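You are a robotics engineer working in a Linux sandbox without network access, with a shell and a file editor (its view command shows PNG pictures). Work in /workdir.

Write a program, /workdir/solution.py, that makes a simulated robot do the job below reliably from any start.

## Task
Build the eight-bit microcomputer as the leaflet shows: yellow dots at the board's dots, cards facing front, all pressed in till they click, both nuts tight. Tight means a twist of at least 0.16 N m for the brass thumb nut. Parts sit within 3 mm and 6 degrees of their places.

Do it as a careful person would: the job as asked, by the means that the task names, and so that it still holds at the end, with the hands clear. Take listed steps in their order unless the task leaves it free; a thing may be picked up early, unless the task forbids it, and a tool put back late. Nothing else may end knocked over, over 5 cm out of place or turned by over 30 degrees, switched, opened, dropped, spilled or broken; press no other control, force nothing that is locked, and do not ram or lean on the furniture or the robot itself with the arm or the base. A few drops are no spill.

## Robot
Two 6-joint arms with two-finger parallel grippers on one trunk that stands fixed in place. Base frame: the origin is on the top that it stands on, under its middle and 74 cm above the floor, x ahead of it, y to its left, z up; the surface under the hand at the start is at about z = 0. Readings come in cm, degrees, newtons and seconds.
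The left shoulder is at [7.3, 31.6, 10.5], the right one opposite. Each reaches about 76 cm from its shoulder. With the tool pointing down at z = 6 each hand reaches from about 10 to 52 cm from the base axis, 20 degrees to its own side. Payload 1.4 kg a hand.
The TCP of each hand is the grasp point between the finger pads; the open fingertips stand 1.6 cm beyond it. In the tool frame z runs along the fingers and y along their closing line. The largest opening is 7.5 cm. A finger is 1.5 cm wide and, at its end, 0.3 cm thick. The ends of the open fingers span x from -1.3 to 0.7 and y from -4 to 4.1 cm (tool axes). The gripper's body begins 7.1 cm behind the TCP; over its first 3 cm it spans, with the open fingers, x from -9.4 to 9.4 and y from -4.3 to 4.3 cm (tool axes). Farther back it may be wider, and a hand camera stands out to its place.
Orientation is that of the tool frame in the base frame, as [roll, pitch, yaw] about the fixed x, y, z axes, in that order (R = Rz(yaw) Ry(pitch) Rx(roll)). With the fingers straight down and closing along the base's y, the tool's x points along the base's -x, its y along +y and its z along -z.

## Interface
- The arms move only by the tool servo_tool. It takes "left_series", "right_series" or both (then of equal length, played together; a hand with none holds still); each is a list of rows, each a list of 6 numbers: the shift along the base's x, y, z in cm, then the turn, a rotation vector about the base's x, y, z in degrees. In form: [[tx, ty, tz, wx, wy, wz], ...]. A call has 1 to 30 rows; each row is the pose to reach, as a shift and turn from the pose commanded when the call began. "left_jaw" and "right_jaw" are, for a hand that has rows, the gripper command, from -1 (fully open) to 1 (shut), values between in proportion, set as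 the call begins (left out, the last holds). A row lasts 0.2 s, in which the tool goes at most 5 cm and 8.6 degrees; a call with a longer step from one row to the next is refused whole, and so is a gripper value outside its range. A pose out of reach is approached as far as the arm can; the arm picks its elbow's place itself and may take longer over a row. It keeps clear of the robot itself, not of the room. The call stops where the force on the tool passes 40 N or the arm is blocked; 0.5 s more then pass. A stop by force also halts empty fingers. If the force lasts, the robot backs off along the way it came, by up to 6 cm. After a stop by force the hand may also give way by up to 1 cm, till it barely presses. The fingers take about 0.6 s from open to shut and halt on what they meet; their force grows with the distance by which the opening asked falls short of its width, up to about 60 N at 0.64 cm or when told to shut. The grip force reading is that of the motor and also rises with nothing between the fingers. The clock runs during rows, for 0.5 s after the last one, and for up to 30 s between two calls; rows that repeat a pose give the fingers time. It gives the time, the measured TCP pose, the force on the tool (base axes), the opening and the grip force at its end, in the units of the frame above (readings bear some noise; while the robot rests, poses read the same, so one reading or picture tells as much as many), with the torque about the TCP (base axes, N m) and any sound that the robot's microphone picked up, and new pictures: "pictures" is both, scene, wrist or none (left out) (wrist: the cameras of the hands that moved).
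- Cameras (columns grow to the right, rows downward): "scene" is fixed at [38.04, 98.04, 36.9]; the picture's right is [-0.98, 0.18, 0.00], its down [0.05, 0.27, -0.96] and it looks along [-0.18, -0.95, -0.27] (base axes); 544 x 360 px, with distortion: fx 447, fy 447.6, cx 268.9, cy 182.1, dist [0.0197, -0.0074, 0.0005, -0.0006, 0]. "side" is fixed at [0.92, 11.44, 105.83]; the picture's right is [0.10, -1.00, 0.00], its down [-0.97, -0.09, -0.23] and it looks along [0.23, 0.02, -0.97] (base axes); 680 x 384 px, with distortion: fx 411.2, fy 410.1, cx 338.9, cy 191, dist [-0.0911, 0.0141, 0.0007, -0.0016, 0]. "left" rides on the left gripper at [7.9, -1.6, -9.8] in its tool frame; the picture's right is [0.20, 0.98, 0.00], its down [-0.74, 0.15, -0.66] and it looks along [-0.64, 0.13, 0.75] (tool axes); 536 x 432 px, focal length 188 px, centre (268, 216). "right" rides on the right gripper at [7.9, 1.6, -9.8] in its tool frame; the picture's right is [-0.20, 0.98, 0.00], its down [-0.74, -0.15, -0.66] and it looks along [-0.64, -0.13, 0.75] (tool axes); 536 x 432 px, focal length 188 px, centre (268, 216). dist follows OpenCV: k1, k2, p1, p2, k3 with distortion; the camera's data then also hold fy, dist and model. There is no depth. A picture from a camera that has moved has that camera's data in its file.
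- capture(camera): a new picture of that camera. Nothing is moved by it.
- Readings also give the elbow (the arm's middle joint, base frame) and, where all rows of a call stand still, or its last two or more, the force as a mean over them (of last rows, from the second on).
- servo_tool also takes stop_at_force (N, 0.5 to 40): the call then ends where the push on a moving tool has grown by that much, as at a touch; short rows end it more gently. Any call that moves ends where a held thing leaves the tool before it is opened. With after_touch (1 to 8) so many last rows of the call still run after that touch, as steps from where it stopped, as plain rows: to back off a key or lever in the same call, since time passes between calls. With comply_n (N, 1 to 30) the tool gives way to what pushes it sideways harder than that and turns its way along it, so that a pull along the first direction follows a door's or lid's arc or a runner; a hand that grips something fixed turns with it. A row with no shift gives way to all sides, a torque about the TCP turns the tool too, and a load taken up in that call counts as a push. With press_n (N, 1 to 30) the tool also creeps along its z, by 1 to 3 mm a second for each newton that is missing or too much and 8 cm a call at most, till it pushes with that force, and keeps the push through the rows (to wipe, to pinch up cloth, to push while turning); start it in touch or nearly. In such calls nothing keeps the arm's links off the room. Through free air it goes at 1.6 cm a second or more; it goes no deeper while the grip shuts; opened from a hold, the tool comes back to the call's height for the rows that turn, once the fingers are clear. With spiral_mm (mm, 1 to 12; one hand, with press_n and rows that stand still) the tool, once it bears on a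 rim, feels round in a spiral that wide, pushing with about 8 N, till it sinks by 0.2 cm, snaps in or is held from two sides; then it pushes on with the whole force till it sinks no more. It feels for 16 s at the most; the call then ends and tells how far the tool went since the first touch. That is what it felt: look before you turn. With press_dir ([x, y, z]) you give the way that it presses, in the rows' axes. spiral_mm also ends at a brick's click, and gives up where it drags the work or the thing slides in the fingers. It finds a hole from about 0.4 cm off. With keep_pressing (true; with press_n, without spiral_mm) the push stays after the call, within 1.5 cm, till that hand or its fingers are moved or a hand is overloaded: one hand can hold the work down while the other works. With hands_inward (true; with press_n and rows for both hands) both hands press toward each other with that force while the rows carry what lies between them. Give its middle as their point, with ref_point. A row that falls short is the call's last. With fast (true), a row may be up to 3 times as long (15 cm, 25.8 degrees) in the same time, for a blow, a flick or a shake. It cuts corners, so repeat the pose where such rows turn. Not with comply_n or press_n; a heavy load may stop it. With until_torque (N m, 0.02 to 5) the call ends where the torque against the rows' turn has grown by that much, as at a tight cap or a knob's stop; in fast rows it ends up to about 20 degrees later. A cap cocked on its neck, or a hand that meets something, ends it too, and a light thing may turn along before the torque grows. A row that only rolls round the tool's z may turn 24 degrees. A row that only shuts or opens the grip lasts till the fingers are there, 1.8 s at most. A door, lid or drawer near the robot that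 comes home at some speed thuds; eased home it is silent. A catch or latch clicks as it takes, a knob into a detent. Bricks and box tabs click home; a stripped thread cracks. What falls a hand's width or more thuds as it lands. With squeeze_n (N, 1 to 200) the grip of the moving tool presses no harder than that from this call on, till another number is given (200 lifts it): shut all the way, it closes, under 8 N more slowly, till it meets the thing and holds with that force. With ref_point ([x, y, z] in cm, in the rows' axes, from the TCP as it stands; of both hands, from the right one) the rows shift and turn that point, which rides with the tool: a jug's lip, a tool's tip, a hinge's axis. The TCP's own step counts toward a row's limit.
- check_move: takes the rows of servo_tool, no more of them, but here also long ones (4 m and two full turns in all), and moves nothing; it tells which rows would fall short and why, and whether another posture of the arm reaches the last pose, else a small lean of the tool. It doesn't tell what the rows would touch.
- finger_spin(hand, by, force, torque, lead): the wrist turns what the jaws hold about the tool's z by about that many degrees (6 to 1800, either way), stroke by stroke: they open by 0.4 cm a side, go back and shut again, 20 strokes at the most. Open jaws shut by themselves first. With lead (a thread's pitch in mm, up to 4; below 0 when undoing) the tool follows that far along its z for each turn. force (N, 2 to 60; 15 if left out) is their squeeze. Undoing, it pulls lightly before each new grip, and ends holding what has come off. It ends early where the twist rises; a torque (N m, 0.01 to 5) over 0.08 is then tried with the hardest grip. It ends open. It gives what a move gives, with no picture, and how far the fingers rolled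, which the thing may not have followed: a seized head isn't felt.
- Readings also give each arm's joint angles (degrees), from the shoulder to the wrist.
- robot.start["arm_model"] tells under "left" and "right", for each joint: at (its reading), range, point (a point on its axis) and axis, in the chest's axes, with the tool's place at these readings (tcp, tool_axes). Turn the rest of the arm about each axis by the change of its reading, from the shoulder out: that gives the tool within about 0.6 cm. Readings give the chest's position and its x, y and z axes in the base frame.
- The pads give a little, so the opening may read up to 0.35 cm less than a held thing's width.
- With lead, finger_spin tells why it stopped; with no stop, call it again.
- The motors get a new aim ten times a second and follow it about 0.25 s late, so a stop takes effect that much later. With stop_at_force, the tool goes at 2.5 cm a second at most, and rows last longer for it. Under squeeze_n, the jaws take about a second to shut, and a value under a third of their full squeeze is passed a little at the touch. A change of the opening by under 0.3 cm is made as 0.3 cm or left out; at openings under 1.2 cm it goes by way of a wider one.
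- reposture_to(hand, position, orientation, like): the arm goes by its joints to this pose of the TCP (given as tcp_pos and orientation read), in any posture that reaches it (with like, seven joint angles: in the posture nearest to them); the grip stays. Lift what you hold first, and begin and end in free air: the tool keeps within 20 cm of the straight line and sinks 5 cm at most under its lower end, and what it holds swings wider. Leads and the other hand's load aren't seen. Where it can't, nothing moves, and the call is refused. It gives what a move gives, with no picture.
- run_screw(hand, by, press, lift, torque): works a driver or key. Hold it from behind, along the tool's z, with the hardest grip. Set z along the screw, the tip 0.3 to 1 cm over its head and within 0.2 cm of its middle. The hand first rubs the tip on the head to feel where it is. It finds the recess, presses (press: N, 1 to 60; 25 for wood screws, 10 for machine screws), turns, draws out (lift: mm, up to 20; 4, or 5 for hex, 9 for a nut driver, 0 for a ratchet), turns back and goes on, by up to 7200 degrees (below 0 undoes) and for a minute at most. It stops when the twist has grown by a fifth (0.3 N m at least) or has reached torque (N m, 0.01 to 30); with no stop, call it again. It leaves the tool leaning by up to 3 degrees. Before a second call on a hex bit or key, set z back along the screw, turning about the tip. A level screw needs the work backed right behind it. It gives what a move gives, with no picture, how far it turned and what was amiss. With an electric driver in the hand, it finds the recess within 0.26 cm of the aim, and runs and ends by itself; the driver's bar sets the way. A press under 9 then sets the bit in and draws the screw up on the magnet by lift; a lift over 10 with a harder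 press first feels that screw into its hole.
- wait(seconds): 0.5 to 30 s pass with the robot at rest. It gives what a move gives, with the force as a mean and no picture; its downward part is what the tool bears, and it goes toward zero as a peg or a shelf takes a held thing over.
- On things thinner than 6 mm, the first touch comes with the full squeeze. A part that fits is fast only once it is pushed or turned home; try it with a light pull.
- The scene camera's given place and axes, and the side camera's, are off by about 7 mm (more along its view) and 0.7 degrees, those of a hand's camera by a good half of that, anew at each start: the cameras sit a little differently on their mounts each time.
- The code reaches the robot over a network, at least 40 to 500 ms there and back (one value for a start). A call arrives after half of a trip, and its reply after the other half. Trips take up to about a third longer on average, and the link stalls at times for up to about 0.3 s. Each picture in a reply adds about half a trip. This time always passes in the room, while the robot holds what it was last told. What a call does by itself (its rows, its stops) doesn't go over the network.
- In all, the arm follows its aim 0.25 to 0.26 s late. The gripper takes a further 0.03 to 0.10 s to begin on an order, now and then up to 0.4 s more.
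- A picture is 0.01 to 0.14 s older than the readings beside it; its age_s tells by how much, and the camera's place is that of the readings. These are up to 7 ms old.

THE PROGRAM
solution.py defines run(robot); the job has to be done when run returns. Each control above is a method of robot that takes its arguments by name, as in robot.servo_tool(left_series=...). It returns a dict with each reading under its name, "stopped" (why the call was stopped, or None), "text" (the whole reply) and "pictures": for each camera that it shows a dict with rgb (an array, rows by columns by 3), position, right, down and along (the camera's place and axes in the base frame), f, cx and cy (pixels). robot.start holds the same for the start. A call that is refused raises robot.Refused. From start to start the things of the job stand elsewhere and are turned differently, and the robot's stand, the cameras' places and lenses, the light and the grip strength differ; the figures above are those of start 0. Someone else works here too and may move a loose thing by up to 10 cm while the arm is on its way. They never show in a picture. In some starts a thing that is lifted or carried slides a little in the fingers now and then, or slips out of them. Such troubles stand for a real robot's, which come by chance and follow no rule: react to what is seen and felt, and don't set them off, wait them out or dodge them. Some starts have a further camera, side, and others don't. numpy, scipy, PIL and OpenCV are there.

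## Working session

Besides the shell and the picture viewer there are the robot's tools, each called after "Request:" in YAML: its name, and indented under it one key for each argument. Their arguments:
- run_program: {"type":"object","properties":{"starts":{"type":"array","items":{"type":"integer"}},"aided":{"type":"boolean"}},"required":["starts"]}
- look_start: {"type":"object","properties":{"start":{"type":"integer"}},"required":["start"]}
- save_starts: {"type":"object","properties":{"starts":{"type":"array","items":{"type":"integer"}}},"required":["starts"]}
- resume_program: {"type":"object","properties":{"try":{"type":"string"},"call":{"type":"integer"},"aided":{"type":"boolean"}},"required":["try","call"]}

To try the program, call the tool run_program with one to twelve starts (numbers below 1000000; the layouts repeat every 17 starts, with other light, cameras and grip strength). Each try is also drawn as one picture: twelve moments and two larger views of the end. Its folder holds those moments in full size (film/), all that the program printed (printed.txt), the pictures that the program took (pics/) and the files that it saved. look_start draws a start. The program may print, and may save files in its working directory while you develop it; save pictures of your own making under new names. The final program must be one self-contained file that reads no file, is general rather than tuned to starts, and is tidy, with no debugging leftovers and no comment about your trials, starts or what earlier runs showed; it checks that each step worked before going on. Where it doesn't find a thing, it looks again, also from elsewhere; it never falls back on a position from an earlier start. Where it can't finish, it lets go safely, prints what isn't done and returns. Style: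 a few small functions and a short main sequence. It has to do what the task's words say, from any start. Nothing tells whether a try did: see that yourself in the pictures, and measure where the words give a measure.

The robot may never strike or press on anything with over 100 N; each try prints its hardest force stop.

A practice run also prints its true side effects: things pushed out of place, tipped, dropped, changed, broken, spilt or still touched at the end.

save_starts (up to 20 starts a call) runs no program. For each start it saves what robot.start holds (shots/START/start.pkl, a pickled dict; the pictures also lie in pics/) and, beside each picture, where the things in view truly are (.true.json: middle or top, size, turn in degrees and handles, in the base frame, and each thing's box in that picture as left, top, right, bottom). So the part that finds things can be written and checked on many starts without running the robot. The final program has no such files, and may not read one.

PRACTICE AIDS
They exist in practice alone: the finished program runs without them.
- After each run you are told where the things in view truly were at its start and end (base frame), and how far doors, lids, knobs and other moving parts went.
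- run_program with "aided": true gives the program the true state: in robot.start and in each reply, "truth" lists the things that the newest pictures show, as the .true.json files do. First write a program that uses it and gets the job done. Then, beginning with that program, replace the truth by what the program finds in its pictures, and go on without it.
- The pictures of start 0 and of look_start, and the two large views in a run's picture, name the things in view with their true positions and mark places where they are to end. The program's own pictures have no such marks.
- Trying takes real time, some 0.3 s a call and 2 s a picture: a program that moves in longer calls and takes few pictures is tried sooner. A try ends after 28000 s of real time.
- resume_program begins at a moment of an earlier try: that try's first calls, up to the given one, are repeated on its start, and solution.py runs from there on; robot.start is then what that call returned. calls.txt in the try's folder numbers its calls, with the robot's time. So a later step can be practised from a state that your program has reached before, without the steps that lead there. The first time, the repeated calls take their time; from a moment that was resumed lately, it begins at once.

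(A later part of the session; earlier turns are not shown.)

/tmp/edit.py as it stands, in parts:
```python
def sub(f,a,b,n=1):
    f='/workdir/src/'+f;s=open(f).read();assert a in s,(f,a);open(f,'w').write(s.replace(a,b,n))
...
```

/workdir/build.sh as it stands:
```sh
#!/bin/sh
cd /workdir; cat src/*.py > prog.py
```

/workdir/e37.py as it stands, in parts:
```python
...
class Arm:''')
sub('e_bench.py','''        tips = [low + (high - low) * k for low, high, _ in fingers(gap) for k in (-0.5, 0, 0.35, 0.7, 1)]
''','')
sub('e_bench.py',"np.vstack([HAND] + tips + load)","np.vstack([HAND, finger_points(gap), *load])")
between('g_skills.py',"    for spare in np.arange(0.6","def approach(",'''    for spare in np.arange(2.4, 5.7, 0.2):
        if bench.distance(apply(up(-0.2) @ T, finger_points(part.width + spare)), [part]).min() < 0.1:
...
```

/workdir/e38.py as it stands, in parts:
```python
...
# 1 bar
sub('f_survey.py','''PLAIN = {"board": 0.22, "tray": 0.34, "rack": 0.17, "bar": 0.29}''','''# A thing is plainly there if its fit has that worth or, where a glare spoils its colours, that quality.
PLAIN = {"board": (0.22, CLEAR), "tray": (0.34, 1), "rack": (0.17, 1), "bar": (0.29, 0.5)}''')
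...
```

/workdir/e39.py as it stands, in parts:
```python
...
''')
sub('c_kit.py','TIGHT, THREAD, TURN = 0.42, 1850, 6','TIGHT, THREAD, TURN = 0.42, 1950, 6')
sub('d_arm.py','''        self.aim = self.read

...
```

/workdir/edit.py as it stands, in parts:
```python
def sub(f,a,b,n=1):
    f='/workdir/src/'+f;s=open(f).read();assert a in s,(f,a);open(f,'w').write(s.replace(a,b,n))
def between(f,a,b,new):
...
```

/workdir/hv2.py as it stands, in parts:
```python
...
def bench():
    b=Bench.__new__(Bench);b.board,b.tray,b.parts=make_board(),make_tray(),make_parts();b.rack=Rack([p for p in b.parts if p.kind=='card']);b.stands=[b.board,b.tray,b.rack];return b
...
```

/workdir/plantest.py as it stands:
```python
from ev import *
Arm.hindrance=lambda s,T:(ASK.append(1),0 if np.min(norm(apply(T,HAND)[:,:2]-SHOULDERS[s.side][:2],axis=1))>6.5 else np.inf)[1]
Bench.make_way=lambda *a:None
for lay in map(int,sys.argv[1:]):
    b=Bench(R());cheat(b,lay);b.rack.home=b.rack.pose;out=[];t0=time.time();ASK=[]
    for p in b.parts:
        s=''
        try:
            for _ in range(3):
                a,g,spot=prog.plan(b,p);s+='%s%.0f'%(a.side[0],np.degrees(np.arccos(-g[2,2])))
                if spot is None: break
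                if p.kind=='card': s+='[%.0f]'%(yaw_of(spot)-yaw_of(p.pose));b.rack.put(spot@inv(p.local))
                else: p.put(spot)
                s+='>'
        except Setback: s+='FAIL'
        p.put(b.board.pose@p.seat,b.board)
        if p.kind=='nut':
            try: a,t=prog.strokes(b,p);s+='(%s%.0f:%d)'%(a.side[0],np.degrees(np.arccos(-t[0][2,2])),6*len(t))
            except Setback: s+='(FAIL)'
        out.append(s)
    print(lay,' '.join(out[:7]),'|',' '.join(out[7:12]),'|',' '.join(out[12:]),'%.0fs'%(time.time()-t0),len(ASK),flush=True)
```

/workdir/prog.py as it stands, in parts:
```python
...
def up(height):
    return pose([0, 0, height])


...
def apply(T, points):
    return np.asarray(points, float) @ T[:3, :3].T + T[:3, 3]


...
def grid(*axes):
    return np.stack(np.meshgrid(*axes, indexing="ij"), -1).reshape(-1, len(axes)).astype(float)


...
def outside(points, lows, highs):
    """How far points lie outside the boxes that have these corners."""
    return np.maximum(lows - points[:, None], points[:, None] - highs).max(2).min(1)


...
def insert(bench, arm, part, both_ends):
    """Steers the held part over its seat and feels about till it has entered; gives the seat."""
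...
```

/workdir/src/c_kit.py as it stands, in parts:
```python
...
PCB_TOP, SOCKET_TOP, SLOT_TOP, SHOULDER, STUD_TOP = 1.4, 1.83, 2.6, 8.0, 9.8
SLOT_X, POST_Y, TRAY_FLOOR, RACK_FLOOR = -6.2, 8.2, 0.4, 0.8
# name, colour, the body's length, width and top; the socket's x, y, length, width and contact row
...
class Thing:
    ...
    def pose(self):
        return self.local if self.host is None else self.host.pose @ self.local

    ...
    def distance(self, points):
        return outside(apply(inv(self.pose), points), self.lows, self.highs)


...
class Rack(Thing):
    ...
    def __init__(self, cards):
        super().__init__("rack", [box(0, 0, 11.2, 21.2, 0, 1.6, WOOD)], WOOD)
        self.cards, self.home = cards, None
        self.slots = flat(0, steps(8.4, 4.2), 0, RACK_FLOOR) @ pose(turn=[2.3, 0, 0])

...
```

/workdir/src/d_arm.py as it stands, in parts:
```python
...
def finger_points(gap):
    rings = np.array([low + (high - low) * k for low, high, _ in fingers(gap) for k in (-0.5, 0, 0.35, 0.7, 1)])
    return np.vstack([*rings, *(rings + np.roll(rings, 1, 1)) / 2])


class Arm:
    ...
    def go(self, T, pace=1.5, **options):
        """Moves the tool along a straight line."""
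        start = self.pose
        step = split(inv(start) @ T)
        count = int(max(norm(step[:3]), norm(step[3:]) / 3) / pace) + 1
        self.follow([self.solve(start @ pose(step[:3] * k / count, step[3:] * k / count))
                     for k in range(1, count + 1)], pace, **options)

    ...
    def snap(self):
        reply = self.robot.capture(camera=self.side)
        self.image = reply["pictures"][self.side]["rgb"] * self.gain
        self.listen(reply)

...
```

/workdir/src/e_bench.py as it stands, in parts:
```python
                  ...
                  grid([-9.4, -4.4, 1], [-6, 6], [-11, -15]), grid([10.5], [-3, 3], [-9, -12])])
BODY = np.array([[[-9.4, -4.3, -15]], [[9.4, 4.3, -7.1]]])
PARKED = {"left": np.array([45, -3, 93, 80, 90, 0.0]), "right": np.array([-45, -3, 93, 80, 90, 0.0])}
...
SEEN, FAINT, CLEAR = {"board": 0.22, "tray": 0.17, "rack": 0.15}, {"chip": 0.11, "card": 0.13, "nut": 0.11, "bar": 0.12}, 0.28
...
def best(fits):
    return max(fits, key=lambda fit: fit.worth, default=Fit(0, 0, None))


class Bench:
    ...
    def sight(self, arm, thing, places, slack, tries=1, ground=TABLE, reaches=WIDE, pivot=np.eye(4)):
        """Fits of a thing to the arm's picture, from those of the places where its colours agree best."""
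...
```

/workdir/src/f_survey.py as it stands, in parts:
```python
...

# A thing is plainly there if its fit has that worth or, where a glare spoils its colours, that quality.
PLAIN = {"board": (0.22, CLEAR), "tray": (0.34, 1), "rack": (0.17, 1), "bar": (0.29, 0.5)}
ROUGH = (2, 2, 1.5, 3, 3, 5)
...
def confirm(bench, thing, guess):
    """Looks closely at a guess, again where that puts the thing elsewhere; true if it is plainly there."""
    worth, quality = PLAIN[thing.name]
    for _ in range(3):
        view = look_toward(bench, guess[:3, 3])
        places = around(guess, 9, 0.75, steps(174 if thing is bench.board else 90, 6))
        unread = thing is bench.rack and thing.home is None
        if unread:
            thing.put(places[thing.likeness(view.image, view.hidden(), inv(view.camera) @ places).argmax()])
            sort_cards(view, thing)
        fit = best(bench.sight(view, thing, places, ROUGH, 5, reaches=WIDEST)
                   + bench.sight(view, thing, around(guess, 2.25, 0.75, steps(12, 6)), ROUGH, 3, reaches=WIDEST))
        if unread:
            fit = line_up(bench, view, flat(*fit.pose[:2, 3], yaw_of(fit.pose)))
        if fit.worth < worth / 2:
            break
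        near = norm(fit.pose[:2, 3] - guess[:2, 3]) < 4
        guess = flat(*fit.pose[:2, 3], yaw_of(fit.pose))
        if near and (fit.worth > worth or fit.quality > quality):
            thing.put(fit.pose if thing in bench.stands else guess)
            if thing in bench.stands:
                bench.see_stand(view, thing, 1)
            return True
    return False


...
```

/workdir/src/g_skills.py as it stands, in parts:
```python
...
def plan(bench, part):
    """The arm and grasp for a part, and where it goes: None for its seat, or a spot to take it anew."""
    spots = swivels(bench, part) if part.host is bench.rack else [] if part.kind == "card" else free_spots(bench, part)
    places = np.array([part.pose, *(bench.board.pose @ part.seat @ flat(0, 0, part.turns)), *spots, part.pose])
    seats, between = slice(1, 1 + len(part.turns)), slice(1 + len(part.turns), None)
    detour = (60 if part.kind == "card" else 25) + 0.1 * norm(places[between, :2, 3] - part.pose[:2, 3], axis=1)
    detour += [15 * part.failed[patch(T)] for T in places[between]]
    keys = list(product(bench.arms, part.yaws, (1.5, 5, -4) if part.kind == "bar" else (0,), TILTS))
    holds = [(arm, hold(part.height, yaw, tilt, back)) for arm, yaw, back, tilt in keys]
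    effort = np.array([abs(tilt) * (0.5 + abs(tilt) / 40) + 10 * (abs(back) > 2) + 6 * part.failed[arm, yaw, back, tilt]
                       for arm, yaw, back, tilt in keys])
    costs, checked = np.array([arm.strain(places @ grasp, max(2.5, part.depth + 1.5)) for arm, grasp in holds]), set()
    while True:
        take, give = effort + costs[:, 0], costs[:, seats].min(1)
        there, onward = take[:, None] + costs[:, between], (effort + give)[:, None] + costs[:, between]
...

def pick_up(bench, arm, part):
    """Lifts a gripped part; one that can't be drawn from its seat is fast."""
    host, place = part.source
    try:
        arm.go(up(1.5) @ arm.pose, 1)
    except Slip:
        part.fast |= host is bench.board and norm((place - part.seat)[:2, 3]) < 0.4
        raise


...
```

```bash
cd /workdir
cat > /tmp/e1.py <<'E'
import sys;sys.path.insert(0,'/workdir')
from edit import *
sub('d_arm.py','''    return np.vstack([*rings, *(rings + np.roll(rings, 1, 1)) / 2])''',
'''    heels = grid([-9.4, -7], np.outer([1, -1], [gap / 2, gap / 2 + 2.3]).ravel(), [-4.5])
    return np.vstack([*rings, *(rings + np.roll(rings, 1, 1)) / 2, heels])''')
sub('e_bench.py','BODY = np.array([[[-9.4, -4.3, -15]], [[9.4, 4.3, -7.1]]])','BODY = np.array([[[-9.4, -4.3, -15], [-9.4, -4.3, -7.1]], [[9.4, 4.3, -7.1], [0.7, 4.3, -4.6]]])')
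sub('c_kit.py','return outside(apply(inv(self.pose), points), self.lows, self.highs)','return outside(apply(inv(self.pose), points), self.lows * [1, 1, 0], self.highs)')
sub('c_kit.py','SLOT_X, POST_Y, TRAY_FLOOR, RACK_FLOOR = -6.2, 8.2, 0.4, 0.8','SLOT_X, POST_Y, TRAY_FLOOR, RACK_FLOOR, CARD_LEAN = -6.2, 8.2, 0.4, 0.8, 2.3')
sub('c_kit.py','pose(turn=[2.3, 0, 0])','pose(turn=[CARD_LEAN, 0, 0])')
sub('g_skills.py','''    detour = (60 if part.kind == "card" else 25) + 0.1 * norm(places[between, :2, 3] - part.pose[:2, 3], axis=1)
''','''    detour = 60 if part.kind == "card" else 25 + 3 * np.maximum(7 - bench.distance(places[between, :3, 3], [part]), 0)
    detour += 0.1 * norm(places[between, :2, 3] - part.pose[:2, 3], axis=1)
''')
sub('g_skills.py','''def pick_up(bench, arm, part):
    """Lifts a gripped part; one that can't be drawn from its seat is fast."""
    host, place = part.source
''','''def draw_card(bench, arm, card, slot):
    """Draws a card upright from its groove; where it binds and the rack comes along, again at another lean."""
    rack, slack = bench.rack, (0.3, 0.3, 0.3, 2, 2, 1)
    for lean in np.copysign(1, slot[1, 3]) * np.array([0.5, 2, 4, -2]):
        T = rack.pose @ slot @ pose(turn=[lean - CARD_LEAN, 0, 0]) @ inv(card.local)
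        arm.go(T, 0.7)
        arm.go(up(2.5) @ T, 1)
        arm.snap()
        fit = best(fit for z in (0, 2.5) for fit in bench.sight(arm, rack, up(z) @ rack.pose[None], slack, pivot=slot))
        if fit.quality < SEEN["rack"] or norm((fit.pose @ slot - card.pose)[:3, 3]) > 1:
            break


def pick_up(bench, arm, part):
    """Lifts a gripped part; one that can't be drawn from its seat is fast."""
    host, place = part.source
    if host is bench.rack:
        return draw_card(bench, arm, part, place)
''')
sub('f_survey.py','''# A thing is plainly there if its fit has that worth or, where a glare spoils its colours, that quality.
PLAIN = {"board": (0.22, CLEAR), "tray": (0.34, 1), "rack": (0.17, 1), "bar": (0.29, 0.5)}''',
'''# A thing is plainly there if its fit has the first worth or, where a glare spoils its colours, the second with that quality.
PLAIN = {"board": (0.22, 0.11, CLEAR), "tray": (0.34, 0.34, 0), "rack": (0.17, 0.17, 0), "bar": (0.29, 0.23, 0.5)}''')
sub('f_survey.py','worth, quality = PLAIN[thing.name]','worth, less, quality = PLAIN[thing.name]')
sub('f_survey.py','if near and (fit.worth > worth or fit.quality > quality):','if near and fit.worth > (less if fit.quality > quality else worth):')
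E
python /tmp/e1.py; ./build.sh; (for g in "0 1 2 3 4 5 6 7 8" "9 10 11 12 13 14 15 16"; do OMP_NUM_THREADS=1 python plantest.py $g > /tmp/pt1_${g%% *}.txt & done; wait); cat /tmp/pt1_0.txt /tmp/pt1_9.txt; grep -h "confirm bar" runs/03[345]_*/log.txt | cut -c1-150 | head -70
```

```text
0 l5 l15 l5 l5 r10 r15 r5 | l5 l5 l5 l5 l5 | l5 l15(l10:168) l5(l0:222) 11s 44
1 r5 r5 r5 r5 r5 r5 r5 | l5 l20 l5 l5 l5 | l5 r20(l5:222) r10(l0:222) 11s 47
2 l10 l15 l5 l5 r5 r15 r5 | l5 l5 l5 l5 l5 | l5 l25(l5:222) l10(l0:222) 10s 50
3 r25 r10 r20 r5 r10 r5 r5 | l5 l5 l5 l5 l5 | l5 r20(l0:222) r5(r0:222) 11s 46
4 l15 l20 l5 l5 r5 r10 r5 | l5 l5 l5 l5 l5 | l5 l30(l0:222) l20(l5:222) 11s 54
5 r5 r5 l5 l5 r5 r5 l5 | l5 l5 l5 l5 l5[21]>l10 | l5 l25(l0:222) r25(r30:114) 12s 195
6 l5 l20 l5 l5 r5>l5 l15 r5>l20 | l5 l5 l5 l5 l5 | l5 r15(l0:222) l5(l0:222) 13s 91
7 l5 l5 l5 l5 l5 l15 l5 | l5[21]>l5 l10 l5 l5 l5 | l5 l5(l5:222) l5(l0:222) 11s 58
8 r10 r10 r5 r5 r5 r5 r5 | l5 l5 l5 l5 l5 | l5 r5>l5(l0:222) r25(l0:222) 12s 50
9 r5 r5 r5 r5 r5 r5 r5 | l10 l5 l5 l5 l5 | l10 r20(l15:138) r5(l0:222) 10s 44
10 l15 r25 l5 l5 r5 r10 r5 | l5 l25 l5 l5 l5 | l5 r5>l5(l5:222) l10(l0:222) 11s 54
11 l5 l5 l5 l5 l5 l5 l5 | l5 l5 l5 l5 l5 | l5 l5(l5:222) l5(l0:222) 11s 46
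12 r5 r5 r5 r20>r5 r5 r5 r15 | l15 l10 l10 l5 l5 | r15 r25(l25:138) r5(r0:222) 13s 52
13 r5 r5 r5 r5 r5 r5 r5 | l15 l15 l10 l10 l5 | r10 r20(r25:126) r5(r0:222) 12s 45
14 r5>l5 r5>l5 r5>l5 r5>l5 r5>l5 r5>l5 r10>l5 | l10 l10 l15 l15 l20 | l15 r5(r0:222) r15(r20:138) 18s 72
15 l5 l5 l5 l5 l5 r5 l5 | l5 l5 l5 l5 l5 | l5 l15(l0:222) l5(l0:222) 11s 46
16 r5 r5 r5 r30>r5 r5 r5 r30>r5 | l5 l5 l5 l5 l5 | l5 r5(l0:222) r5(r0:222) 13s 60
[37]   confirm bar ['0.32/0.48', '0.38/0.53', '0.08/0.12', '0.10/0.12', '0.07/0.11'] [49.19 20.79 -0.53  0.86 -2.52 -4.73]
[41]   confirm bar ['0.35/0.49', '0.08/0.07', '0.06/0.06', '0.09/0.12', '0.43/0.48'] [47.43 16.19 -0.25 -0.33 -5.39 -9.77]
[767]   confirm bar ['0.06/0.06', '0.02/0.01', '0.09/0.11', '0.09/0.13', '0.12/0.11'] [53.72 24.3   0.14 -0.51 -0.54 37.86]
[791]   confirm bar ['0.34/0.33', '0.09/0.11', '0.00/0.00', '0.09/0.08', '0.03/0.01'] [ 46.17  14.77  -0.38  -4.28   1.73 158.56]
[39]   confirm bar ['0.47/0.79', '0.47/0.79', '0.47/0.79', '0.47/0.79', '0.47/0.79'] [29.9  30.47 -0.11  2.88 -2.66 87.81]
[39]   confirm bar ['0.49/0.57', '0.33/0.54', '0.32/0.54', '0.20/0.33', '0.36/0.42'] [ 27.76  52.85  -1.    10.71 -14.78  95.76]
[37]   confirm bar ['0.55/0.78', '0.55/0.78', '0.55/0.78', '0.08/0.07', '0.07/0.06'] [ 37.1   38.59  -0.14   0.22   0.85 107.29]
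[39]   confirm bar ['0.39/0.68', '0.39/0.68', '0.07/0.08', '0.30/0.44', '0.31/0.44'] [ 45.92  32.73  -0.05  -6.78  -1.41 178.36]
[34]   confirm bar ['0.22/0.46', '0.38/0.58', '0.05/0.06', '0.08/0.09', '0.07/0.08'] [ 12.5    7.65  -0.27 -17.83   9.63 160.63]
[39]   confirm bar ['0.53/0.71', '0.53/0.71', '0.53/0.71', '0.05/0.04', '0.11/0.11'] [32.68 32.45 -0.34  2.68 -2.43 89.82]
[34]   confirm bar ['0.48/0.84', '0.29/0.49', '0.48/0.84', '0.29/0.49', '0.48/0.84'] [14.04 22.77  0.83  1.17 -1.5   0.82]
[36]   confirm bar ['0.38/0.75', '0.19/0.42', '0.38/0.75', '0.38/0.75', '0.38/0.75'] [13.69 22.27  1.59  1.06  3.64  1.5 ]
[809]   confirm bar ['0.46/0.83', '0.46/0.83', '0.46/0.83', '0.11/0.10', '0.13/0.11'] [16.52 20.2   0.97  0.02 -0.4   2.78]
[841]   confirm bar ['0.05/0.03', '0.16/0.31', '0.08/0.08', '0.08/0.07', '0.15/0.28'] [ 16.05  13.83 -12.19  -0.66  -1.47   6.51]
[843]   confirm bar ['0.13/0.19', '0.13/0.19', '0.04/0.08', '0.12/0.18', '0.12/0.17'] [ 17.93  15.62 -10.17   2.63   5.66   6.53]
[866]   confirm bar ['0.03/0.05', '0.14/0.36', '0.13/0.36', '0.08/0.21', '0.00/0.00'] [34.25 46.1  -1.15 -0.97  0.77 -0.88]
[869]   confirm bar ['0.08/0.13', '0.16/0.31', '0.07/0.08', '0.11/0.09', '0.14/0.23'] [ 16.47  14.4  -11.94  -0.8    1.04   6.49]
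[871]   confirm bar ['0.12/0.17', '0.12/0.17', '0.12/0.17', '0.11/0.15', '0.06/0.05'] [17.29 16.57 -7.4   2.25  0.62  5.3 ]
[873]   confirm bar ['0.03/0.05', '0.02/0.01', '0.02/0.05', '0.03/0.06', '0.07/0.16'] [ 35.27   4.02  -0.03  -1.85  -6.04 118.  ]
[894]   confirm bar ['0.12/0.14', '0.09/0.14', '0.08/0.14', '0.09/0.16', '0.13/0.21'] [ 53.14   3.48   0.39  -5.45   1.27 -14.01]
[898]   confirm bar ['0.07/0.16', '0.08/0.07', '0.08/0.14', '0.08/0.13', '0.10/0.14'] [ 24.24 -26.33  -2.83   0.73   1.9  101.09]
[902]   confirm bar ['0.07/0.15', '0.03/0.04', '0.08/0.39', '0.01/0.00', '0.02/0.01'] [ 38.37   4.31  -3.36  -3.56   0.08 102.74]
[924]   confirm bar ['0.09/0.12', '0.07/0.12', '0.07/0.14', '0.08/0.14', '0.06/0.10'] [  54.71    6.36    0.75   -0.05   -0.35 -131.78]
[929]   confirm bar ['0.08/0.13', '0.07/0.19', '0.08/0.10', '0.09/0.19', '0.04/0.04'] [ 55.43 -10.17  -3.26 -12.33   7.71 -14.98]
[933]   confirm bar ['0.06/0.07', '0.04/0.03', '0.12/0.29', '0.12/0.36', '0.05/0.04'] [51.12 37.52  0.58  0.29 -0.24 89.36]
[938]   confirm bar ['0.07/0.08', '0.09/0.10', '0.14/0.23', '0.10/0.14', '0.09/0.11'] [14.91 24.67 -8.87  0.32  9.36  6.12]
[962]   confirm bar ['0.06/0.08', '0.03/0.05', '0.06/0.08', '0.06/0.18', '0.12/0.16'] [17.08 15.85 -8.7   3.45 -1.84  5.31]
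[965]   confirm bar ['0.14/0.28', '0.13/0.31', '0.13/0.32', '0.10/0.26', '0.05/0.06'] [38.33 45.73 -6.95 -1.7   0.79 -0.61]
[968]   confirm bar ['0.03/0.05', '0.03/0.04', '0.04/0.06', '0.01/0.00', '0.01/0.00'] [ 33.69   7.83   0.37  -0.5   -0.27 174.35]
[990]   confirm bar ['0.10/0.18', '0.18/0.25', '0.09/0.17', '0.11/0.20', '0.11/0.18'] [53.44  4.68 -0.35 -6.17  2.46 -7.75]
[992]   confirm bar ['0.17/0.28', '0.16/0.22', '0.07/0.11', '0.09/0.15', '0.16/0.21'] [54.47  4.1  -0.41 -8.01  0.66 -9.23]
[994]   confirm bar ['0.21/0.40', '0.19/0.34', '0.10/0.18', '0.09/0.20', '0.17/0.25'] [54.55  3.19 -1.89 -1.91  7.51 -3.68]
[998]   confirm bar ['0.02/0.12', '0.06/0.12', '0.03/0.13', '0.04/0.13', '0.05/0.18'] [ 49.94 -21.9   -1.55  -1.04   0.74 -94.15]
[1000]   confirm bar ['0.06/0.07', '0.09/0.14', '0.05/0.03', '0.12/0.12', '0.06/0.07'] [ 58.87 -26.87   0.05  -0.23   1.12  -2.17]
[1022]   confirm bar ['0.15/0.16', '0.09/0.15', '0.10/0.17', '0.09/0.16', '0.12/0.13'] [ 56.01   5.47   0.1    0.07   2.76 147.17]
[1024]   confirm bar ['0.11/0.18', '0.06/0.13', '0.09/0.16', '0.09/0.12', '0.09/0.17'] [  56.76    5.44   -1.74    2.33    2.18 -121.75]
[1029]   confirm bar ['0.06/0.18', '0.10/0.12', '0.13/0.22', '0.06/0.17', '0.10/0.19'] [ 53.3   -8.12   0.34  -0.79   0.35 -34.58]
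[1031]   confirm bar ['0.10/0.12', '0.07/0.10', '0.11/0.12', '0.09/0.16', '0.13/0.24'] [  59.16  -29.93    1.32   -1.49    2.28 -100.69]
[1037]   confirm bar ['0.10/0.12', '0.07/0.10', '0.15/0.30', '0.16/0.32', '0.16/0.32'] [ 16.02  13.67 -12.51   0.06  -0.99   6.44]
[1039]   confirm bar ['0.12/0.18', '0.12/0.17', '0.06/0.05', '0.05/0.11', '0.08/0.06'] [ 17.87  15.59 -10.14   3.44   3.61   6.56]
[1063]   confirm bar ['0.07/0.09', '0.08/0.12', '0.07/0.09', '0.18/0.19', '0.06/0.06'] [ 8.27 20.03  0.02  0.05 -0.01 89.04]
[1065]   confirm bar ['0.09/0.12', '0.09/0.12', '0.16/0.25', '0.13/0.17', '0.11/0.16'] [16.53 18.99 -1.08  0.49 -0.68  6.54]
[1067]   confirm bar ['0.18/0.19', '0.09/0.15', '0.09/0.12', '0.09/0.15', '0.12/0.23'] [ 8.35 19.95  0.14  0.   -0.08 89.37]
[1072]   confirm bar ['0.05/0.02', '0.05/0.02', '0.07/0.04', '0.03/0.03', '0.04/0.07'] [  8.67 -16.62  -0.3    2.25   0.25 179.39]
[1076]   confirm bar ['0.13/0.35', '0.08/0.11', '0.06/0.07', '0.07/0.10', '0.07/0.10'] [34.55 46.13 -1.25  0.65  1.01 -0.03]
[1096]   confirm bar ['0.07/0.12', '0.05/0.07', '0.11/0.15', '0.06/0.13', '0.10/0.21'] [58.94  5.1  -1.12 11.38  3.75 58.4 ]
[1100]   confirm bar ['0.10/0.15', '0.06/0.08', '0.03/0.02', '0.06/0.08', '0.07/0.14'] [55.61 -5.2  -3.02 -4.78  0.37 -6.41]
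[1104]   confirm bar ['0.03/0.03', '0.13/0.38', '0.03/0.04', '0.06/0.05', '0.06/0.06'] [39.74 45.99 -3.35 -1.35  2.73 -1.25]
[1125]   confirm bar ['0.09/0.14', '0.07/0.10', '0.15/0.19', '0.04/0.09', '0.07/0.10'] [ 52.92   5.08   1.06   4.5   12.35 159.28]
[1127]   confirm bar ['0.08/0.11', '0.10/0.17', '0.09/0.17', '0.07/0.11', '0.09/0.13'] [  57.48    5.71    2.49    2.21    0.43 -121.12]
[1132]   confirm bar ['0.06/0.19', '0.08/0.14', '0.06/0.10', '0.08/0.12', '0.10/0.13'] [ 53.85  -7.61   1.22  -1.19   0.17 -21.94]
[1134]   confirm bar ['0.10/0.13', '0.09/0.12', '0.08/0.08', '0.10/0.12', '0.09/0.12'] [  59.27  -30.89    0.34    0.23    0.61 -116.14]
[1140]   confirm bar ['0.15/0.28', '0.11/0.15', '0.08/0.12', '0.08/0.08', '0.04/0.05'] [ 14.67  26.24 -12.02   1.16  -1.03   6.3 ]
[1142]   confirm bar ['0.09/0.13', '0.03/0.01', '0.13/0.18', '0.14/0.23', '0.05/0.04'] [ 13.62  24.39 -12.11   0.71  -6.33   6.75]
[1165]   confirm bar ['0.03/0.05', '0.15/0.40', '0.00/0.00', '0.15/0.41', '0.03/0.03'] [34.09 46.12 -0.91 -0.03  0.21 -0.4 ]
[1167]   confirm bar ['0.08/0.18', '0.08/0.18', '0.16/0.35', '0.11/0.17', '0.07/0.10'] [39.03 45.79 -2.77  1.31  2.82  0.44]
[1169]   confirm bar ['0.06/0.06', '0.03/0.03', '0.07/0.07', '0.10/0.16', '0.04/0.02'] [36.57 37.54 -1.3  -1.33  2.06 89.47]
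[1172]   confirm bar ['0.05/0.07', '0.05/0.10', '0.06/0.05', '0.19/0.31', '0.04/0.02'] [16.08 19.46 -0.02  0.6  -4.16  6.57]
[1174]   confirm bar ['0.09/0.07', '0.17/0.33', '0.17/0.34', '0.15/0.29', '0.06/0.05'] [ 16.96  14.64 -12.16  -0.06  -3.06   6.68]
[1176]   confirm bar ['0.12/0.19', '0.13/0.20', '0.12/0.18', '0.07/0.04', '0.13/0.18'] [17.27 16.43 -7.67  2.82  1.1   6.7 ]
[1180]   confirm bar ['0.05/0.05', '0.04/0.06', '0.04/0.05', '0.09/0.12', '0.05/0.06'] [  14.93  -38.03   -0.07    0.13   -0.01 -125.87]
[1201]   confirm bar ['0.07/0.09', '0.13/0.18', '0.09/0.17', '0.10/0.20', '0.07/0.12'] [ 53.25   3.4    0.27  -3.87   0.86 -10.68]
[1203]   confirm bar ['0.05/0.21', '0.05/0.14', '0.02/0.01', '0.06/0.16', '0.07/0.36'] [ 36.02   4.85  -1.02   0.87  -5.44 103.33]
[1207]   confirm bar ['0.05/0.07', '0.07/0.06', '0.08/0.07', '0.06/0.14', '0.09/0.08'] [ 56.76 -32.83   0.41  -1.13  -0.38  39.72]
[1229]   confirm bar ['0.09/0.12', '0.06/0.02', '0.04/0.08', '0.05/0.10', '0.08/0.16'] [  56.37    5.11   -0.85    0.23   -0.76 -124.18]
[1234]   confirm bar ['0.06/0.17', '0.09/0.09', '0.13/0.18', '0.05/0.12', '0.07/0.16'] [ 53.16  -7.86   0.36  -2.48   0.68 -28.47]
[1239]   confirm bar ['0.04/0.05', '0.06/0.10', '0.05/0.15', '0.05/0.16', '0.06/0.30'] [ 36.16   4.68  -1.02  -1.98  -5.9  108.85]
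[1243]   confirm bar ['0.14/0.27', '0.16/0.29', '0.08/0.10', '0.16/0.27', '0.12/0.20'] [15.13 21.3  -1.02 -0.29  0.04  6.5 ]
[1245]   confirm bar ['0.17/0.32', '0.15/0.14', '0.17/0.16', '0.10/0.11', '0.08/0.12'] [ 8.23 20.01  0.08  0.07 -0.02 88.17]
[1247]   confirm bar ['0.07/0.09', '0.10/0.07', '0.16/0.23', '0.15/0.22', '0.08/0.10'] [16.48 19.06 -0.86 -0.3  -0.42  6.18]
```

```bash
cd /workdir; sed -i 's/25 + 3 \* np.maximum(7 - bench/22 + 2 * np.maximum(7 - bench/' src/g_skills.py; ./build.sh; grep -H SETBACK runs/029_*/log.txt runs/03[0345]_*/log.txt | sed 's/runs\///; s/\/log.txt//' | awk '{k=$1; sub(/:.*/,"",k); c[k]++; if (c[k]<=3) print}' | cut -c1-170
```

```text
029_start100:[55] SETBACK the processor is not where it should be
029_start100:[71] SETBACK the processor is not where it should be
029_start100:[87] SETBACK the processor is not where it should be
029_start88:[319] SETBACK the timer is not where it should be
029_start88:[918] SETBACK the left arm was stopped in row 7 (left hand): the held thing left the tool; the commanded pose is now the measured one
029_start88:[1029] SETBACK in recover the board is not to be seen
029_start89:[181] SETBACK the processor does not enter
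029_start89:[471] SETBACK the window chip did not click
029_start91:[483] SETBACK the relay is not where it should be
029_start91:[505] SETBACK in recover the relay is not to be seen
029_start91:[524] SETBACK in recover the relay is not to be seen
029_start92:[588] SETBACK the left arm fell short
029_start92:[648] SETBACK the left arm fell short
029_start92:[708] SETBACK the left arm fell short
029_start93:[765] SETBACK the back nut is not where it should be
029_start95:[601] SETBACK no arm can bring the yellow card to its place
029_start97:[634] SETBACK the yellow card did not click
029_start97:[683] SETBACK the fingers missed the yellow card
029_start97:[732] SETBACK the fingers missed the yellow card
029_start98:[658] SETBACK the bar is not where it should be
030_start102:[1122] SETBACK the bar does not enter
030_start103:[499] SETBACK the relay is not where it should be
030_start104:[444] SETBACK the relay is not where it should be
030_start105:[401] SETBACK the right arm was stopped in row 4 (right hand): the arm was blocked (hand on something outside); the commanded pose is now the measured one
030_start108:[362] SETBACK the left arm fell short
030_start108:[457] SETBACK the left arm fell short
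030_start109:[167] SETBACK the second memory chip is not where it should be
030_start114:[122] SETBACK the first memory chip is not where it should be
030_start116:[74] SETBACK something is in the right arm's way
030_start116:[121] SETBACK something is in the right arm's way
030_start116:[167] SETBACK something is in the right arm's way
030_start117:[466] SETBACK the left arm fell short
030_start117:[468] SETBACK in recover the left arm was stopped in row 2 (left hand): the arm was blocked (arm near the robot's body); the commanded pose is now the measur
030_start118:[445] SETBACK the right arm fell short
030_start118:[461] SETBACK the right arm fell short
030_start118:[477] SETBACK the right arm fell short
033_start120:[134] SETBACK the first memory chip is not where it should be
033_start120:[817] SETBACK the left arm was stopped in row 3 (left hand): the force on the tool passed its limit at 40 N (the readings are from after the stop); the comma
033_start123:[759] SETBACK the left arm was stopped in row 6 (left hand): the held thing left the tool; the commanded pose is now the measured one
033_start126:[1142] SETBACK the left arm was stopped in row 11 (left hand): the held thing left the tool; the commanded pose is now the measured one
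033_start126:[1196] SETBACK the front nut is not where it should be
033_start127:[1353] SETBACK the front nut is not on its stud
033_start127:[1378] SETBACK in recover the front nut is not to be seen
033_start127:[1405] SETBACK in recover the front nut is not to be seen
033_start128:[53] SETBACK the processor is not where it should be
033_start128:[75] SETBACK the fingers missed the processor
033_start128:[99] SETBACK the fingers missed the processor
033_start129:[608] SETBACK the relay does not enter
033_start131:[798] SETBACK the right arm fell short
033_start131:[830] SETBACK the bar is not where it should be
033_start131:[933] SETBACK in recover the bar is not to be seen
033_start132:[772] SETBACK the bar is not where it should be
033_start132:[805] SETBACK the right arm was stopped in row 5 (right hand): the held thing left the tool; the commanded pose is now the measured one
033_start132:[1368] SETBACK the front nut is not on its stud
033_start133:[324] SETBACK the first memory chip does not enter
033_start133:[1196] SETBACK the left arm was stopped in row 3 (left hand): the force on the tool passed its limit at 40 N (the readings are from after the stop); the comm
034_start138:[277] SETBACK the processor does not enter
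034_start138:[908] SETBACK the left arm was stopped in row 3 (left hand): the force on the tool passed its limit at 40 N (the readings are from after the stop); the comma
034_start139:[677] SETBACK the left arm was stopped in row 3 (left hand): the force on the tool passed its limit at 40 N (the readings are from after the stop); the comma
034_start141:[1082] SETBACK the right arm fell short
034_start142:[349] SETBACK the left arm fell short
034_start143:[697] SETBACK the left arm fell short
034_start143:[734] SETBACK the left arm fell short
034_start143:[1298] SETBACK the front nut is not where it should be
034_start145:[109] SETBACK the first memory chip is not where it should be
034_start145:[921] SETBACK the right arm was stopped in row 5 (right hand): the held thing left the tool; the commanded pose is now the measured one
034_start146:[262] SETBACK the window chip is not where it should be
034_start146:[828] SETBACK the bar does not go down
034_start148:[769] SETBACK no arm can bring the bar to its place
034_start148:[854] SETBACK the fingers don't meet the ground beside the back nut
034_start148:[862] SETBACK no arm can bring the back nut to its place
034_start149:[823] SETBACK the bar is not where it should be
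034_start149:[1199] SETBACK the back nut is not on its stud
034_start149:[1269] SETBACK the front nut is not where it should be
034_start152:[833] SETBACK the black card did not click
034_start152:[858] SETBACK something is in the right arm's way
034_start152:[884] SETBACK the fingers missed the black card
035_start154:[430] SETBACK the clock is not where it should be
035_start154:[622] SETBACK the left arm fell short
035_start154:[830] SETBACK the left arm was stopped in row 3 (left hand): the force on the tool passed its limit at 40 N (the readings are from after the stop); the comma
035_start157:[853] SETBACK the back nut is not where it should be
035_start159:[349] SETBACK the left arm fell short
035_start163:[774] SETBACK the bar is not where it should be
035_start163:[903] SETBACK no arm can bring the bar to its place
035_start163:[1007] SETBACK in recover the bar is not to be seen
035_start165:[112] SETBACK the first memory chip is not where it should be
035_start165:[904] SETBACK no arm can bring the bar to its place
035_start165:[1117] SETBACK the bar does not enter
035_start167:[77] SETBACK the right arm was stopped in row 7 (right hand): the force on the tool passed its limit at 40 N (the readings are from after the stop); the comm
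035_start167:[249] SETBACK the fingers don't meet the ground beside the first memory chip
035_start167:[280] SETBACK the fingers missed the first memory chip
035_start168:[490] SETBACK the window chip does not enter
035_start168:[508] SETBACK no clear way for the left arm
035_start169:[451] SETBACK the right arm fell short
035_start169:[490] SETBACK the relay is not where it should be
035_start169:[509] SETBACK in recover the relay is not to be seen
```

```bash
cd /workdir; for r in 029_start88 033_start123 033_start126 033_start132 034_start145; do echo == $r; grep -B7 -A14 "SETBACK.*left the tool" runs/$r/log.txt | cut -c1-170 | head -30; done; grep -l "left the tool" runs/02[4-8]*/log.txt
```

```text
== 029_start88
[900]     see board  w 0.22 q 0.36  [-0.    0.03 -0.02  0.06  0.01  0.01]
[902]    grip 2.28 47.7
[906]    turn 0.06 [-0.18 -1.67  0.12 -0.31 -0.1   1.43] 2.27
[913]    settle 1 [-0.02  0.01  0.01] [0.03 0.08 0.06] bias [-0.23 -0.63  0.37  0.38  0.14 -0.2 ]
[914]     see board  w 0.22 q 0.37  [ 0.01 -0.01  0.02 -0.12 -0.01  0.01]
[916]    grip 2.29 47.4
[918]   !! stopped in row 7 (left hand): the held thing left the tool; the commanded pose is now the measured one []
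[918] SETBACK the left arm was stopped in row 7 (left hand): the held thing left the tool; the commanded pose is now the measured one
[918]  recover
[925]   confirm board ['0.18/0.33', '0.04/0.04', '0.05/0.05', '0.18/0.33', '0.07/0.06'] [ 34.95   3.29  -0.07  -0.08   0.46 -10.61]
[927]   confirm board ['0.18/0.33', '0.05/0.05', '0.18/0.33', '0.18/0.33', '0.05/0.04'] [ 35.08   3.52  -0.01  -0.03   0.4  -10.26]
[929]   confirm board ['0.18/0.34', '0.18/0.34', '0.06/0.04', '0.18/0.34', '0.18/0.34'] [ 35.09   3.48  -0.03  -0.05   0.47 -10.22]
[953]   confirm board ['0.05/0.04', '0.05/0.06', '0.06/0.06', '0.04/0.04', '0.07/0.06'] [ 34.92   4.03   0.18  -3.18  -6.46 174.81]
[958]   confirm board ['0.05/0.03', '0.06/0.06', '0.07/0.07', '0.06/0.05', '0.04/0.03'] [ 34.96 -20.45  -1.37  -6.8   -1.1   -5.84]
[963]   confirm board ['0.07/0.06', '0.06/0.04', '0.06/0.04', '0.06/0.04', '0.05/0.07'] [ 33.65   0.36  -2.04  -4.74  -0.6  150.01]
[985]   confirm board ['0.18/0.33', '0.18/0.33', '0.06/0.05', '0.07/0.07', '0.04/0.04'] [ 35.03   3.4   -0.09   0.06   0.38 -10.57]
[987]   confirm board ['0.17/0.33', '0.05/0.04', '0.17/0.33', '0.17/0.33', '0.06/0.04'] [ 35.03   3.34   0.01   0.     0.26 -10.49]
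[989]   confirm board ['0.18/0.33', '0.18/0.33', '0.05/0.05', '0.04/0.04', '0.06/0.04'] [ 35.15   3.52  -0.02  -0.04   0.37 -10.28]
[994]   confirm board ['0.05/0.04', '0.04/0.02', '0.05/0.04', '0.05/0.05', '0.03/0.02'] [ 26.59 -19.52  -0.49   0.93  20.71 173.01]
[996]   confirm board ['0.04/0.02', '0.03/0.02', '0.05/0.06', '0.04/0.02', '0.04/0.03'] [ 33.4  -17.57   3.89  -7.93  -6.92 177.07]
[1019]   confirm board ['0.05/0.04', '0.18/0.33', '0.06/0.06', '0.09/0.10', '0.05/0.04'] [ 35.04   3.39  -0.07   0.12   0.34 -10.54]
[1021]   confirm board ['0.18/0.33', '0.18/0.33', '0.05/0.04', '0.18/0.33', '0.05/0.05'] [ 35.12   3.49  -0.02  -0.1    0.42 -10.14]
== 033_start123
[751]    settle 2 [-0.01 -0.02 -0.04] [ 0.05 -0.07 -0.02] bias [-0.26 -0.51  0.63 -0.16 -0.11 -0.29]
[752]     see bar  w 0.22 q 0.37 [ 0.06  0.41 -0.    0.28]
[754]    settle 2 [-0.08 -0.03  0.04] [-0.14 -0.28 -0.08] bias [-0.21 -0.27  0.46  0.17 -0.07 -0.51]
[755]     see bar  w 0.22 q 0.37 [ 0.06  0.02  0.   -0.29]
[757]    grip 1.73 52.9
[758]  insert
[759]   !! stopped in row 6 (left hand): the held thing left the tool; the commanded pose is now the measured one []
[759] SETBACK the left arm was stopped in row 6 (left hand): the held thing left the tool; the commanded pose is now the measured one
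[759]  recover
[764]  locate
[764]   by_seat False [ 8.65 14.28 -1.86  1.47  0.94 60.92]
[767]   confirm bar ['0.06/0.06', '0.02/0.01', '0.09/0.11', '0.09/0.13', '0.12/0.11'] [53.72 24.3   0.14 -0.51 -0.54 37.86]
[791]   confirm bar ['0.34/0.33', '0.09/0.11', '0.00/0.00', '0.09/0.08', '0.03/0.01'] [ 46.17  14.77  -0.38  -4.28   1.73 158.56]
[791] FIT bar real 1307 cpu 137
[793]  plan bar left tilt 5 [-17.21  37.12  79.03  65.05  84.68 -88.95] None 1.9s
[797]     see bar  w 0.37 q 0.44 [ 0.04  0.06 -0.23  0.53]
[798]  grip
[800]     see bar  w 0.34 q 0.42 [-0.03  0.24 -0.02 -0.32]
[802]    settle 2 [-0.05 -0.07 -0.07] [-0.09 -0.41 -0.1 ] bias [-0.28 -0.07  0.29  0.23 -0.18 -0.33]
[803]   height 0.21
[804]    settle 1 [-0.02  0.01 -0.13] [-0.18 -0.3  -0.  ] bias [-0.28 -0.07  0.29  0.23 -0.18 -0.33]
[805]     see bar  w 0.21 q 0.37 [-0.03 -0.42 -0.   -0.02]
== 033_start126
[1133]    settle 2 [-0.06 -0.15 -0.12] [ 0.29 -0.02  0.1 ] bias [-0.33 -0.39  0.67 -0.08 -0.17  1.97]
[1134]   height -0.01
[1137]    settle 3 [-0.    0.05  0.1 ] [-0.2   0.11  0.02] bias [-0.12 -0.9   0.99 -0.36 -0.14  2.04]
[1138]     see front nut  w 0.21 q 0.26 [ 0.06 -0.08  0.   -0.  ]
[1140]    grip 2.27 57.5
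[1141]  insert
[1142]   !! stopped in row 11 (left hand): the held thing left the tool; the commanded pose is now the measured one []
[1142] SETBACK the left arm was stopped in row 11 (left hand): the held thing left the tool; the commanded pose is now the measured one
[1142]  recover
[1146]  locate
[1146]   by_seat False [  4.05 -10.6   -1.13   0.32   0.21  98.03]
[1149]     see tray  w 0.52 q 0.53 3 [ 0.66  0.35  0.1  -0.63 -0.71  0.41]
[1154]     see tray  w 0.52 q 0.61 3 [-0.13  0.1  -0.07  0.31 -0.26 -0.43]
[1159]     see board  w 0.21 q 0.34 3 [-0.19  0.04 -0.06  0.4  -0.04 -0.13]
[1159]     see tray  w 0.48 q 0.36 3 [-0.18 -0.11 -0.2  -0.69  1.22  0.18]
[1164]     see tray  w 0.37 q 0.57 3 [ 0.37 -0.01  0.21  0.52 -0.82 -0.11]
[1169]     see board  w 0.23 q 0.41 3 [-0.05  0.06  0.09  0.21  0.79  0.14]
[1169]     see tray  w 0.30 q 0.48 3 [-0.32 -0.22 -0.36  0.48  0.84 -0.44]
[1174]     see tray  w 0.47 q 0.63 3 [ 0.19  0.23  0.37 -0.29 -1.14  0.46]
[1176]     see tray  w 0.56 q 0.42 3 [-0.28 -0.15 -0.05 -0.48 -0.05 -0.07]
[1176]   found front nut tray [-6.47 -2.72  0.4   0.  ]
[1176] FIT front nut real 2394 cpu 161
== 033_start132
[796]    settle 2 [0.04 0.02 0.  ] [ 0.12 -0.3   0.11] bias [-0.13 -0.26  0.4   0.1   0.1  -0.16]
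[797]     see bar  w 0.19 q 0.32 [ 0.03 -0.27 -0.01  0.3 ]
[800]    settle 3 [-0.01  0.04  0.03] [0.18 0.17 0.11] bias [-0.21  0.04 -0.17  0.5  -0.01 -0.02]
[801]     see bar  w 0.19 q 0.31 [-0.    0.01 -0.    0.03]
[803]    grip 1.73 60.0
[804]  insert
[805]   !! stopped in row 5 (right hand): the held thing left the tool; the commanded pose is now the measured one []
[805] SETBACK the right arm was stopped in row 5 (right hand): the held thing left the tool; the commanded pose is now the measured one
[805]  recover
[810]  locate
[810]   by_seat False [ -11.58  -17.9    -3.5     1.38    2.32 -167.54]
[815]   confirm bar ['0.41/0.48', '0.49/0.71', '0.21/0.45', '0.41/0.48', '0.49/0.70'] [ 13.59   9.74   1.03  -0.05  -0.28 107.4 ]
[817]   confirm bar ['0.23/0.48', '0.24/0.49', '0.31/0.46', '0.11/0.13', '0.23/0.49'] [ 15.3    8.55  -1.84 -19.15  13.73 106.18]
[817] FIT bar real 1360 cpu 134
[818]    hindrance left [-71.07  -6.29 135.86  48.54  77.13 -85.89] 18 left hand would fall short: row 10, 11 (row 10: the arm would meet the robot's body; short by 0.7 c
[820]  plan bar left tilt 10 [-57.4   -3.57 133.44  51.25 101.93 107.95] None 2.9s
[824]     see bar  w 0.21 q 0.57 [ 1.23  0.81  0.84 -0.11]
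[825]  grip
[827]     see bar  w 0.18 q 0.48 [-0.12  0.15 -0.11 -0.17]
[829]    settle 2 [ 0.04  0.07 -0.01] [ 0.07 -0.28 -0.08] bias [ 0.03 -0.62  0.15  0.65  0.18 -0.07]
[830]   height 0.08
[831]    settle 1 [ 0.03 -0.    0.05] [-0.06 -0.21  0.21] bias [ 0.03 -0.62  0.15  0.65  0.18 -0.07]
== 034_start145
[913]     see back nut  w 0.42 q 0.44 [ 0.04  0.01 -0.    0.  ]
[914]    settle 1 [ 0.12  0.1  -0.06] [-0.04  0.33 -0.02] bias [-0.09 -0.4   0.18  0.3  -0.02 -0.15]
[915]   height -0.01
[917]    settle 2 [ 0.05  0.02 -0.  ] [-0.15  0.03 -0.01] bias [-0.12 -0.64  0.45  0.15  0.18 -0.21]
[918]     see back nut  w 0.27 q 0.33 [ 0.08  0.03 -0.    0.  ]
[920]    grip 2.3 49.7
[921]   !! stopped in row 5 (right hand): the held thing left the tool; the commanded pose is now the measured one []
[921] SETBACK the right arm was stopped in row 5 (right hand): the held thing left the tool; the commanded pose is now the measured one
[921]  recover
[926]  locate
[926]   by_seat False [  37.24    1.26   -7.31   -0.53    3.4  -175.77]
[929]     see tray  w 0.32 q 0.61 3 [-0.16  0.16  0.3   0.46 -0.35  0.38]
[929]   found back nut tray [-4.85 -9.5   0.4  -0.  ]
[929] FIT back nut real 1571 cpu 148
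[931]  plan back nut right tilt 20 [ -6.16  30.17  88.22  69.5  109.76 104.77] None 1.8s
[933]    opening +1.8
[935]     see tray  w 0.33 q 0.34 3 [ 0.31 -0.21 -0.18 -0.63  0.72  0.12]
[935]     see back nut  w 0.43 q 0.41 [-0.01 -0.04  0.   -0.  ]
[936]  grip
[938]     see tray  w 0.31 q 0.29  [-0.03  0.05 -0.08  0.21 -0.06  0.04]
[938]     see back nut  w 0.44 q 0.44 [ 0.01  0.01  0.   -0.  ]
[940]    settle 2 [ 0.06 -0.02 -0.08] [ 0.46 -0.17 -0.01] bias [-0.1  -0.12 -0.01  0.62  0.04 -0.08]
runs/024_start36/log.txt
runs/028_start70/log.txt
runs/028_start75/log.txt
runs/028_start80/log.txt
runs/028_start82/log.txt
```

```bash
cd /workdir; for r in 024_start36 028_start70 028_start75 028_start80 028_start82; do echo == $r; grep -E "FIT|left the tool" runs/$r/log.txt | grep -B1 "!!.*left the tool" | cut -c1-150 | head -6; done; echo; grep -h "held.*moved" runs/03[0345]*/log.txt | awk '{for(i=1;i<=NF;i++) if($i=="moved" && $(i+1)>0.3) c++} END{print c, NR}'; for f in runs/03[0345]*/log.txt; do awk -v f=$f '/FIT/{p=$3" "$4} /height/{if(($3>0.45||$3<-0.45)) print f,p,$0}' $f; done | head -40
```

```text
== 024_start36
[345] FIT second memory chip real 589 cpu 20
[387]   !! stopped in row 1 (left hand): the held thing left the tool; the commanded pose is now the measured one []
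== 028_start70
[229] FIT first memory chip real 485 cpu 85
[244]   !! stopped in row 5 (left hand): the held thing left the tool; the commanded pose is now the measured one []
--
[252] FIT first memory chip real 513 cpu 91
[264]   !! stopped in row 5 (left hand): the held thing left the tool; the commanded pose is now the measured one []
--
== 028_start75
[191] FIT first memory chip real 513 cpu 82
[209]   !! stopped in row 5 (left hand): the held thing left the tool; the commanded pose is now the measured one []
--
[240] FIT first memory chip real 575 cpu 92
[262]   !! stopped in row 5 (left hand): the held thing left the tool; the commanded pose is now the measured one []
--
== 028_start80
[480] FIT timer real 901 cpu 101
[496]   !! stopped in row 1 (right hand): the held thing left the tool; the commanded pose is now the measured one []
--
[502] FIT timer real 946 cpu 109
[522]   !! stopped in row 6 (right hand): the held thing left the tool; the commanded pose is now the measured one []
--
== 028_start82
[1080] FIT bar real 1760 cpu 156
[1116]   !! stopped in row 4 (right hand): the held thing left the tool; the commanded pose is now the measured one []

23 5454
runs/030_start117/log.txt back nut [926]   height 0.64
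runs/033_start128/log.txt back nut [1106]   height -0.70
runs/033_start128/log.txt back nut [1293]   height -0.57
runs/033_start133/log.txt first memory [189]   height 0.48
runs/033_start133/log.txt first memory [349]   height 0.47
runs/033_start133/log.txt second memory [518]   height 0.50
runs/033_start133/log.txt window chip [614]   height 0.53
runs/033_start133/log.txt timer real [718]   height 0.50
runs/033_start133/log.txt clock real [816]   height 0.54
runs/033_start133/log.txt relay real [915]   height 0.61
runs/035_start167/log.txt processor real [141]   height 0.51
runs/035_start167/log.txt first memory [269]   height 0.99
runs/035_start167/log.txt first memory [327]   height 1.05
runs/035_start167/log.txt first memory [380]   height 0.96
runs/035_start167/log.txt first memory [440]   height 1.04
runs/035_start167/log.txt first memory [494]   height 0.94
```

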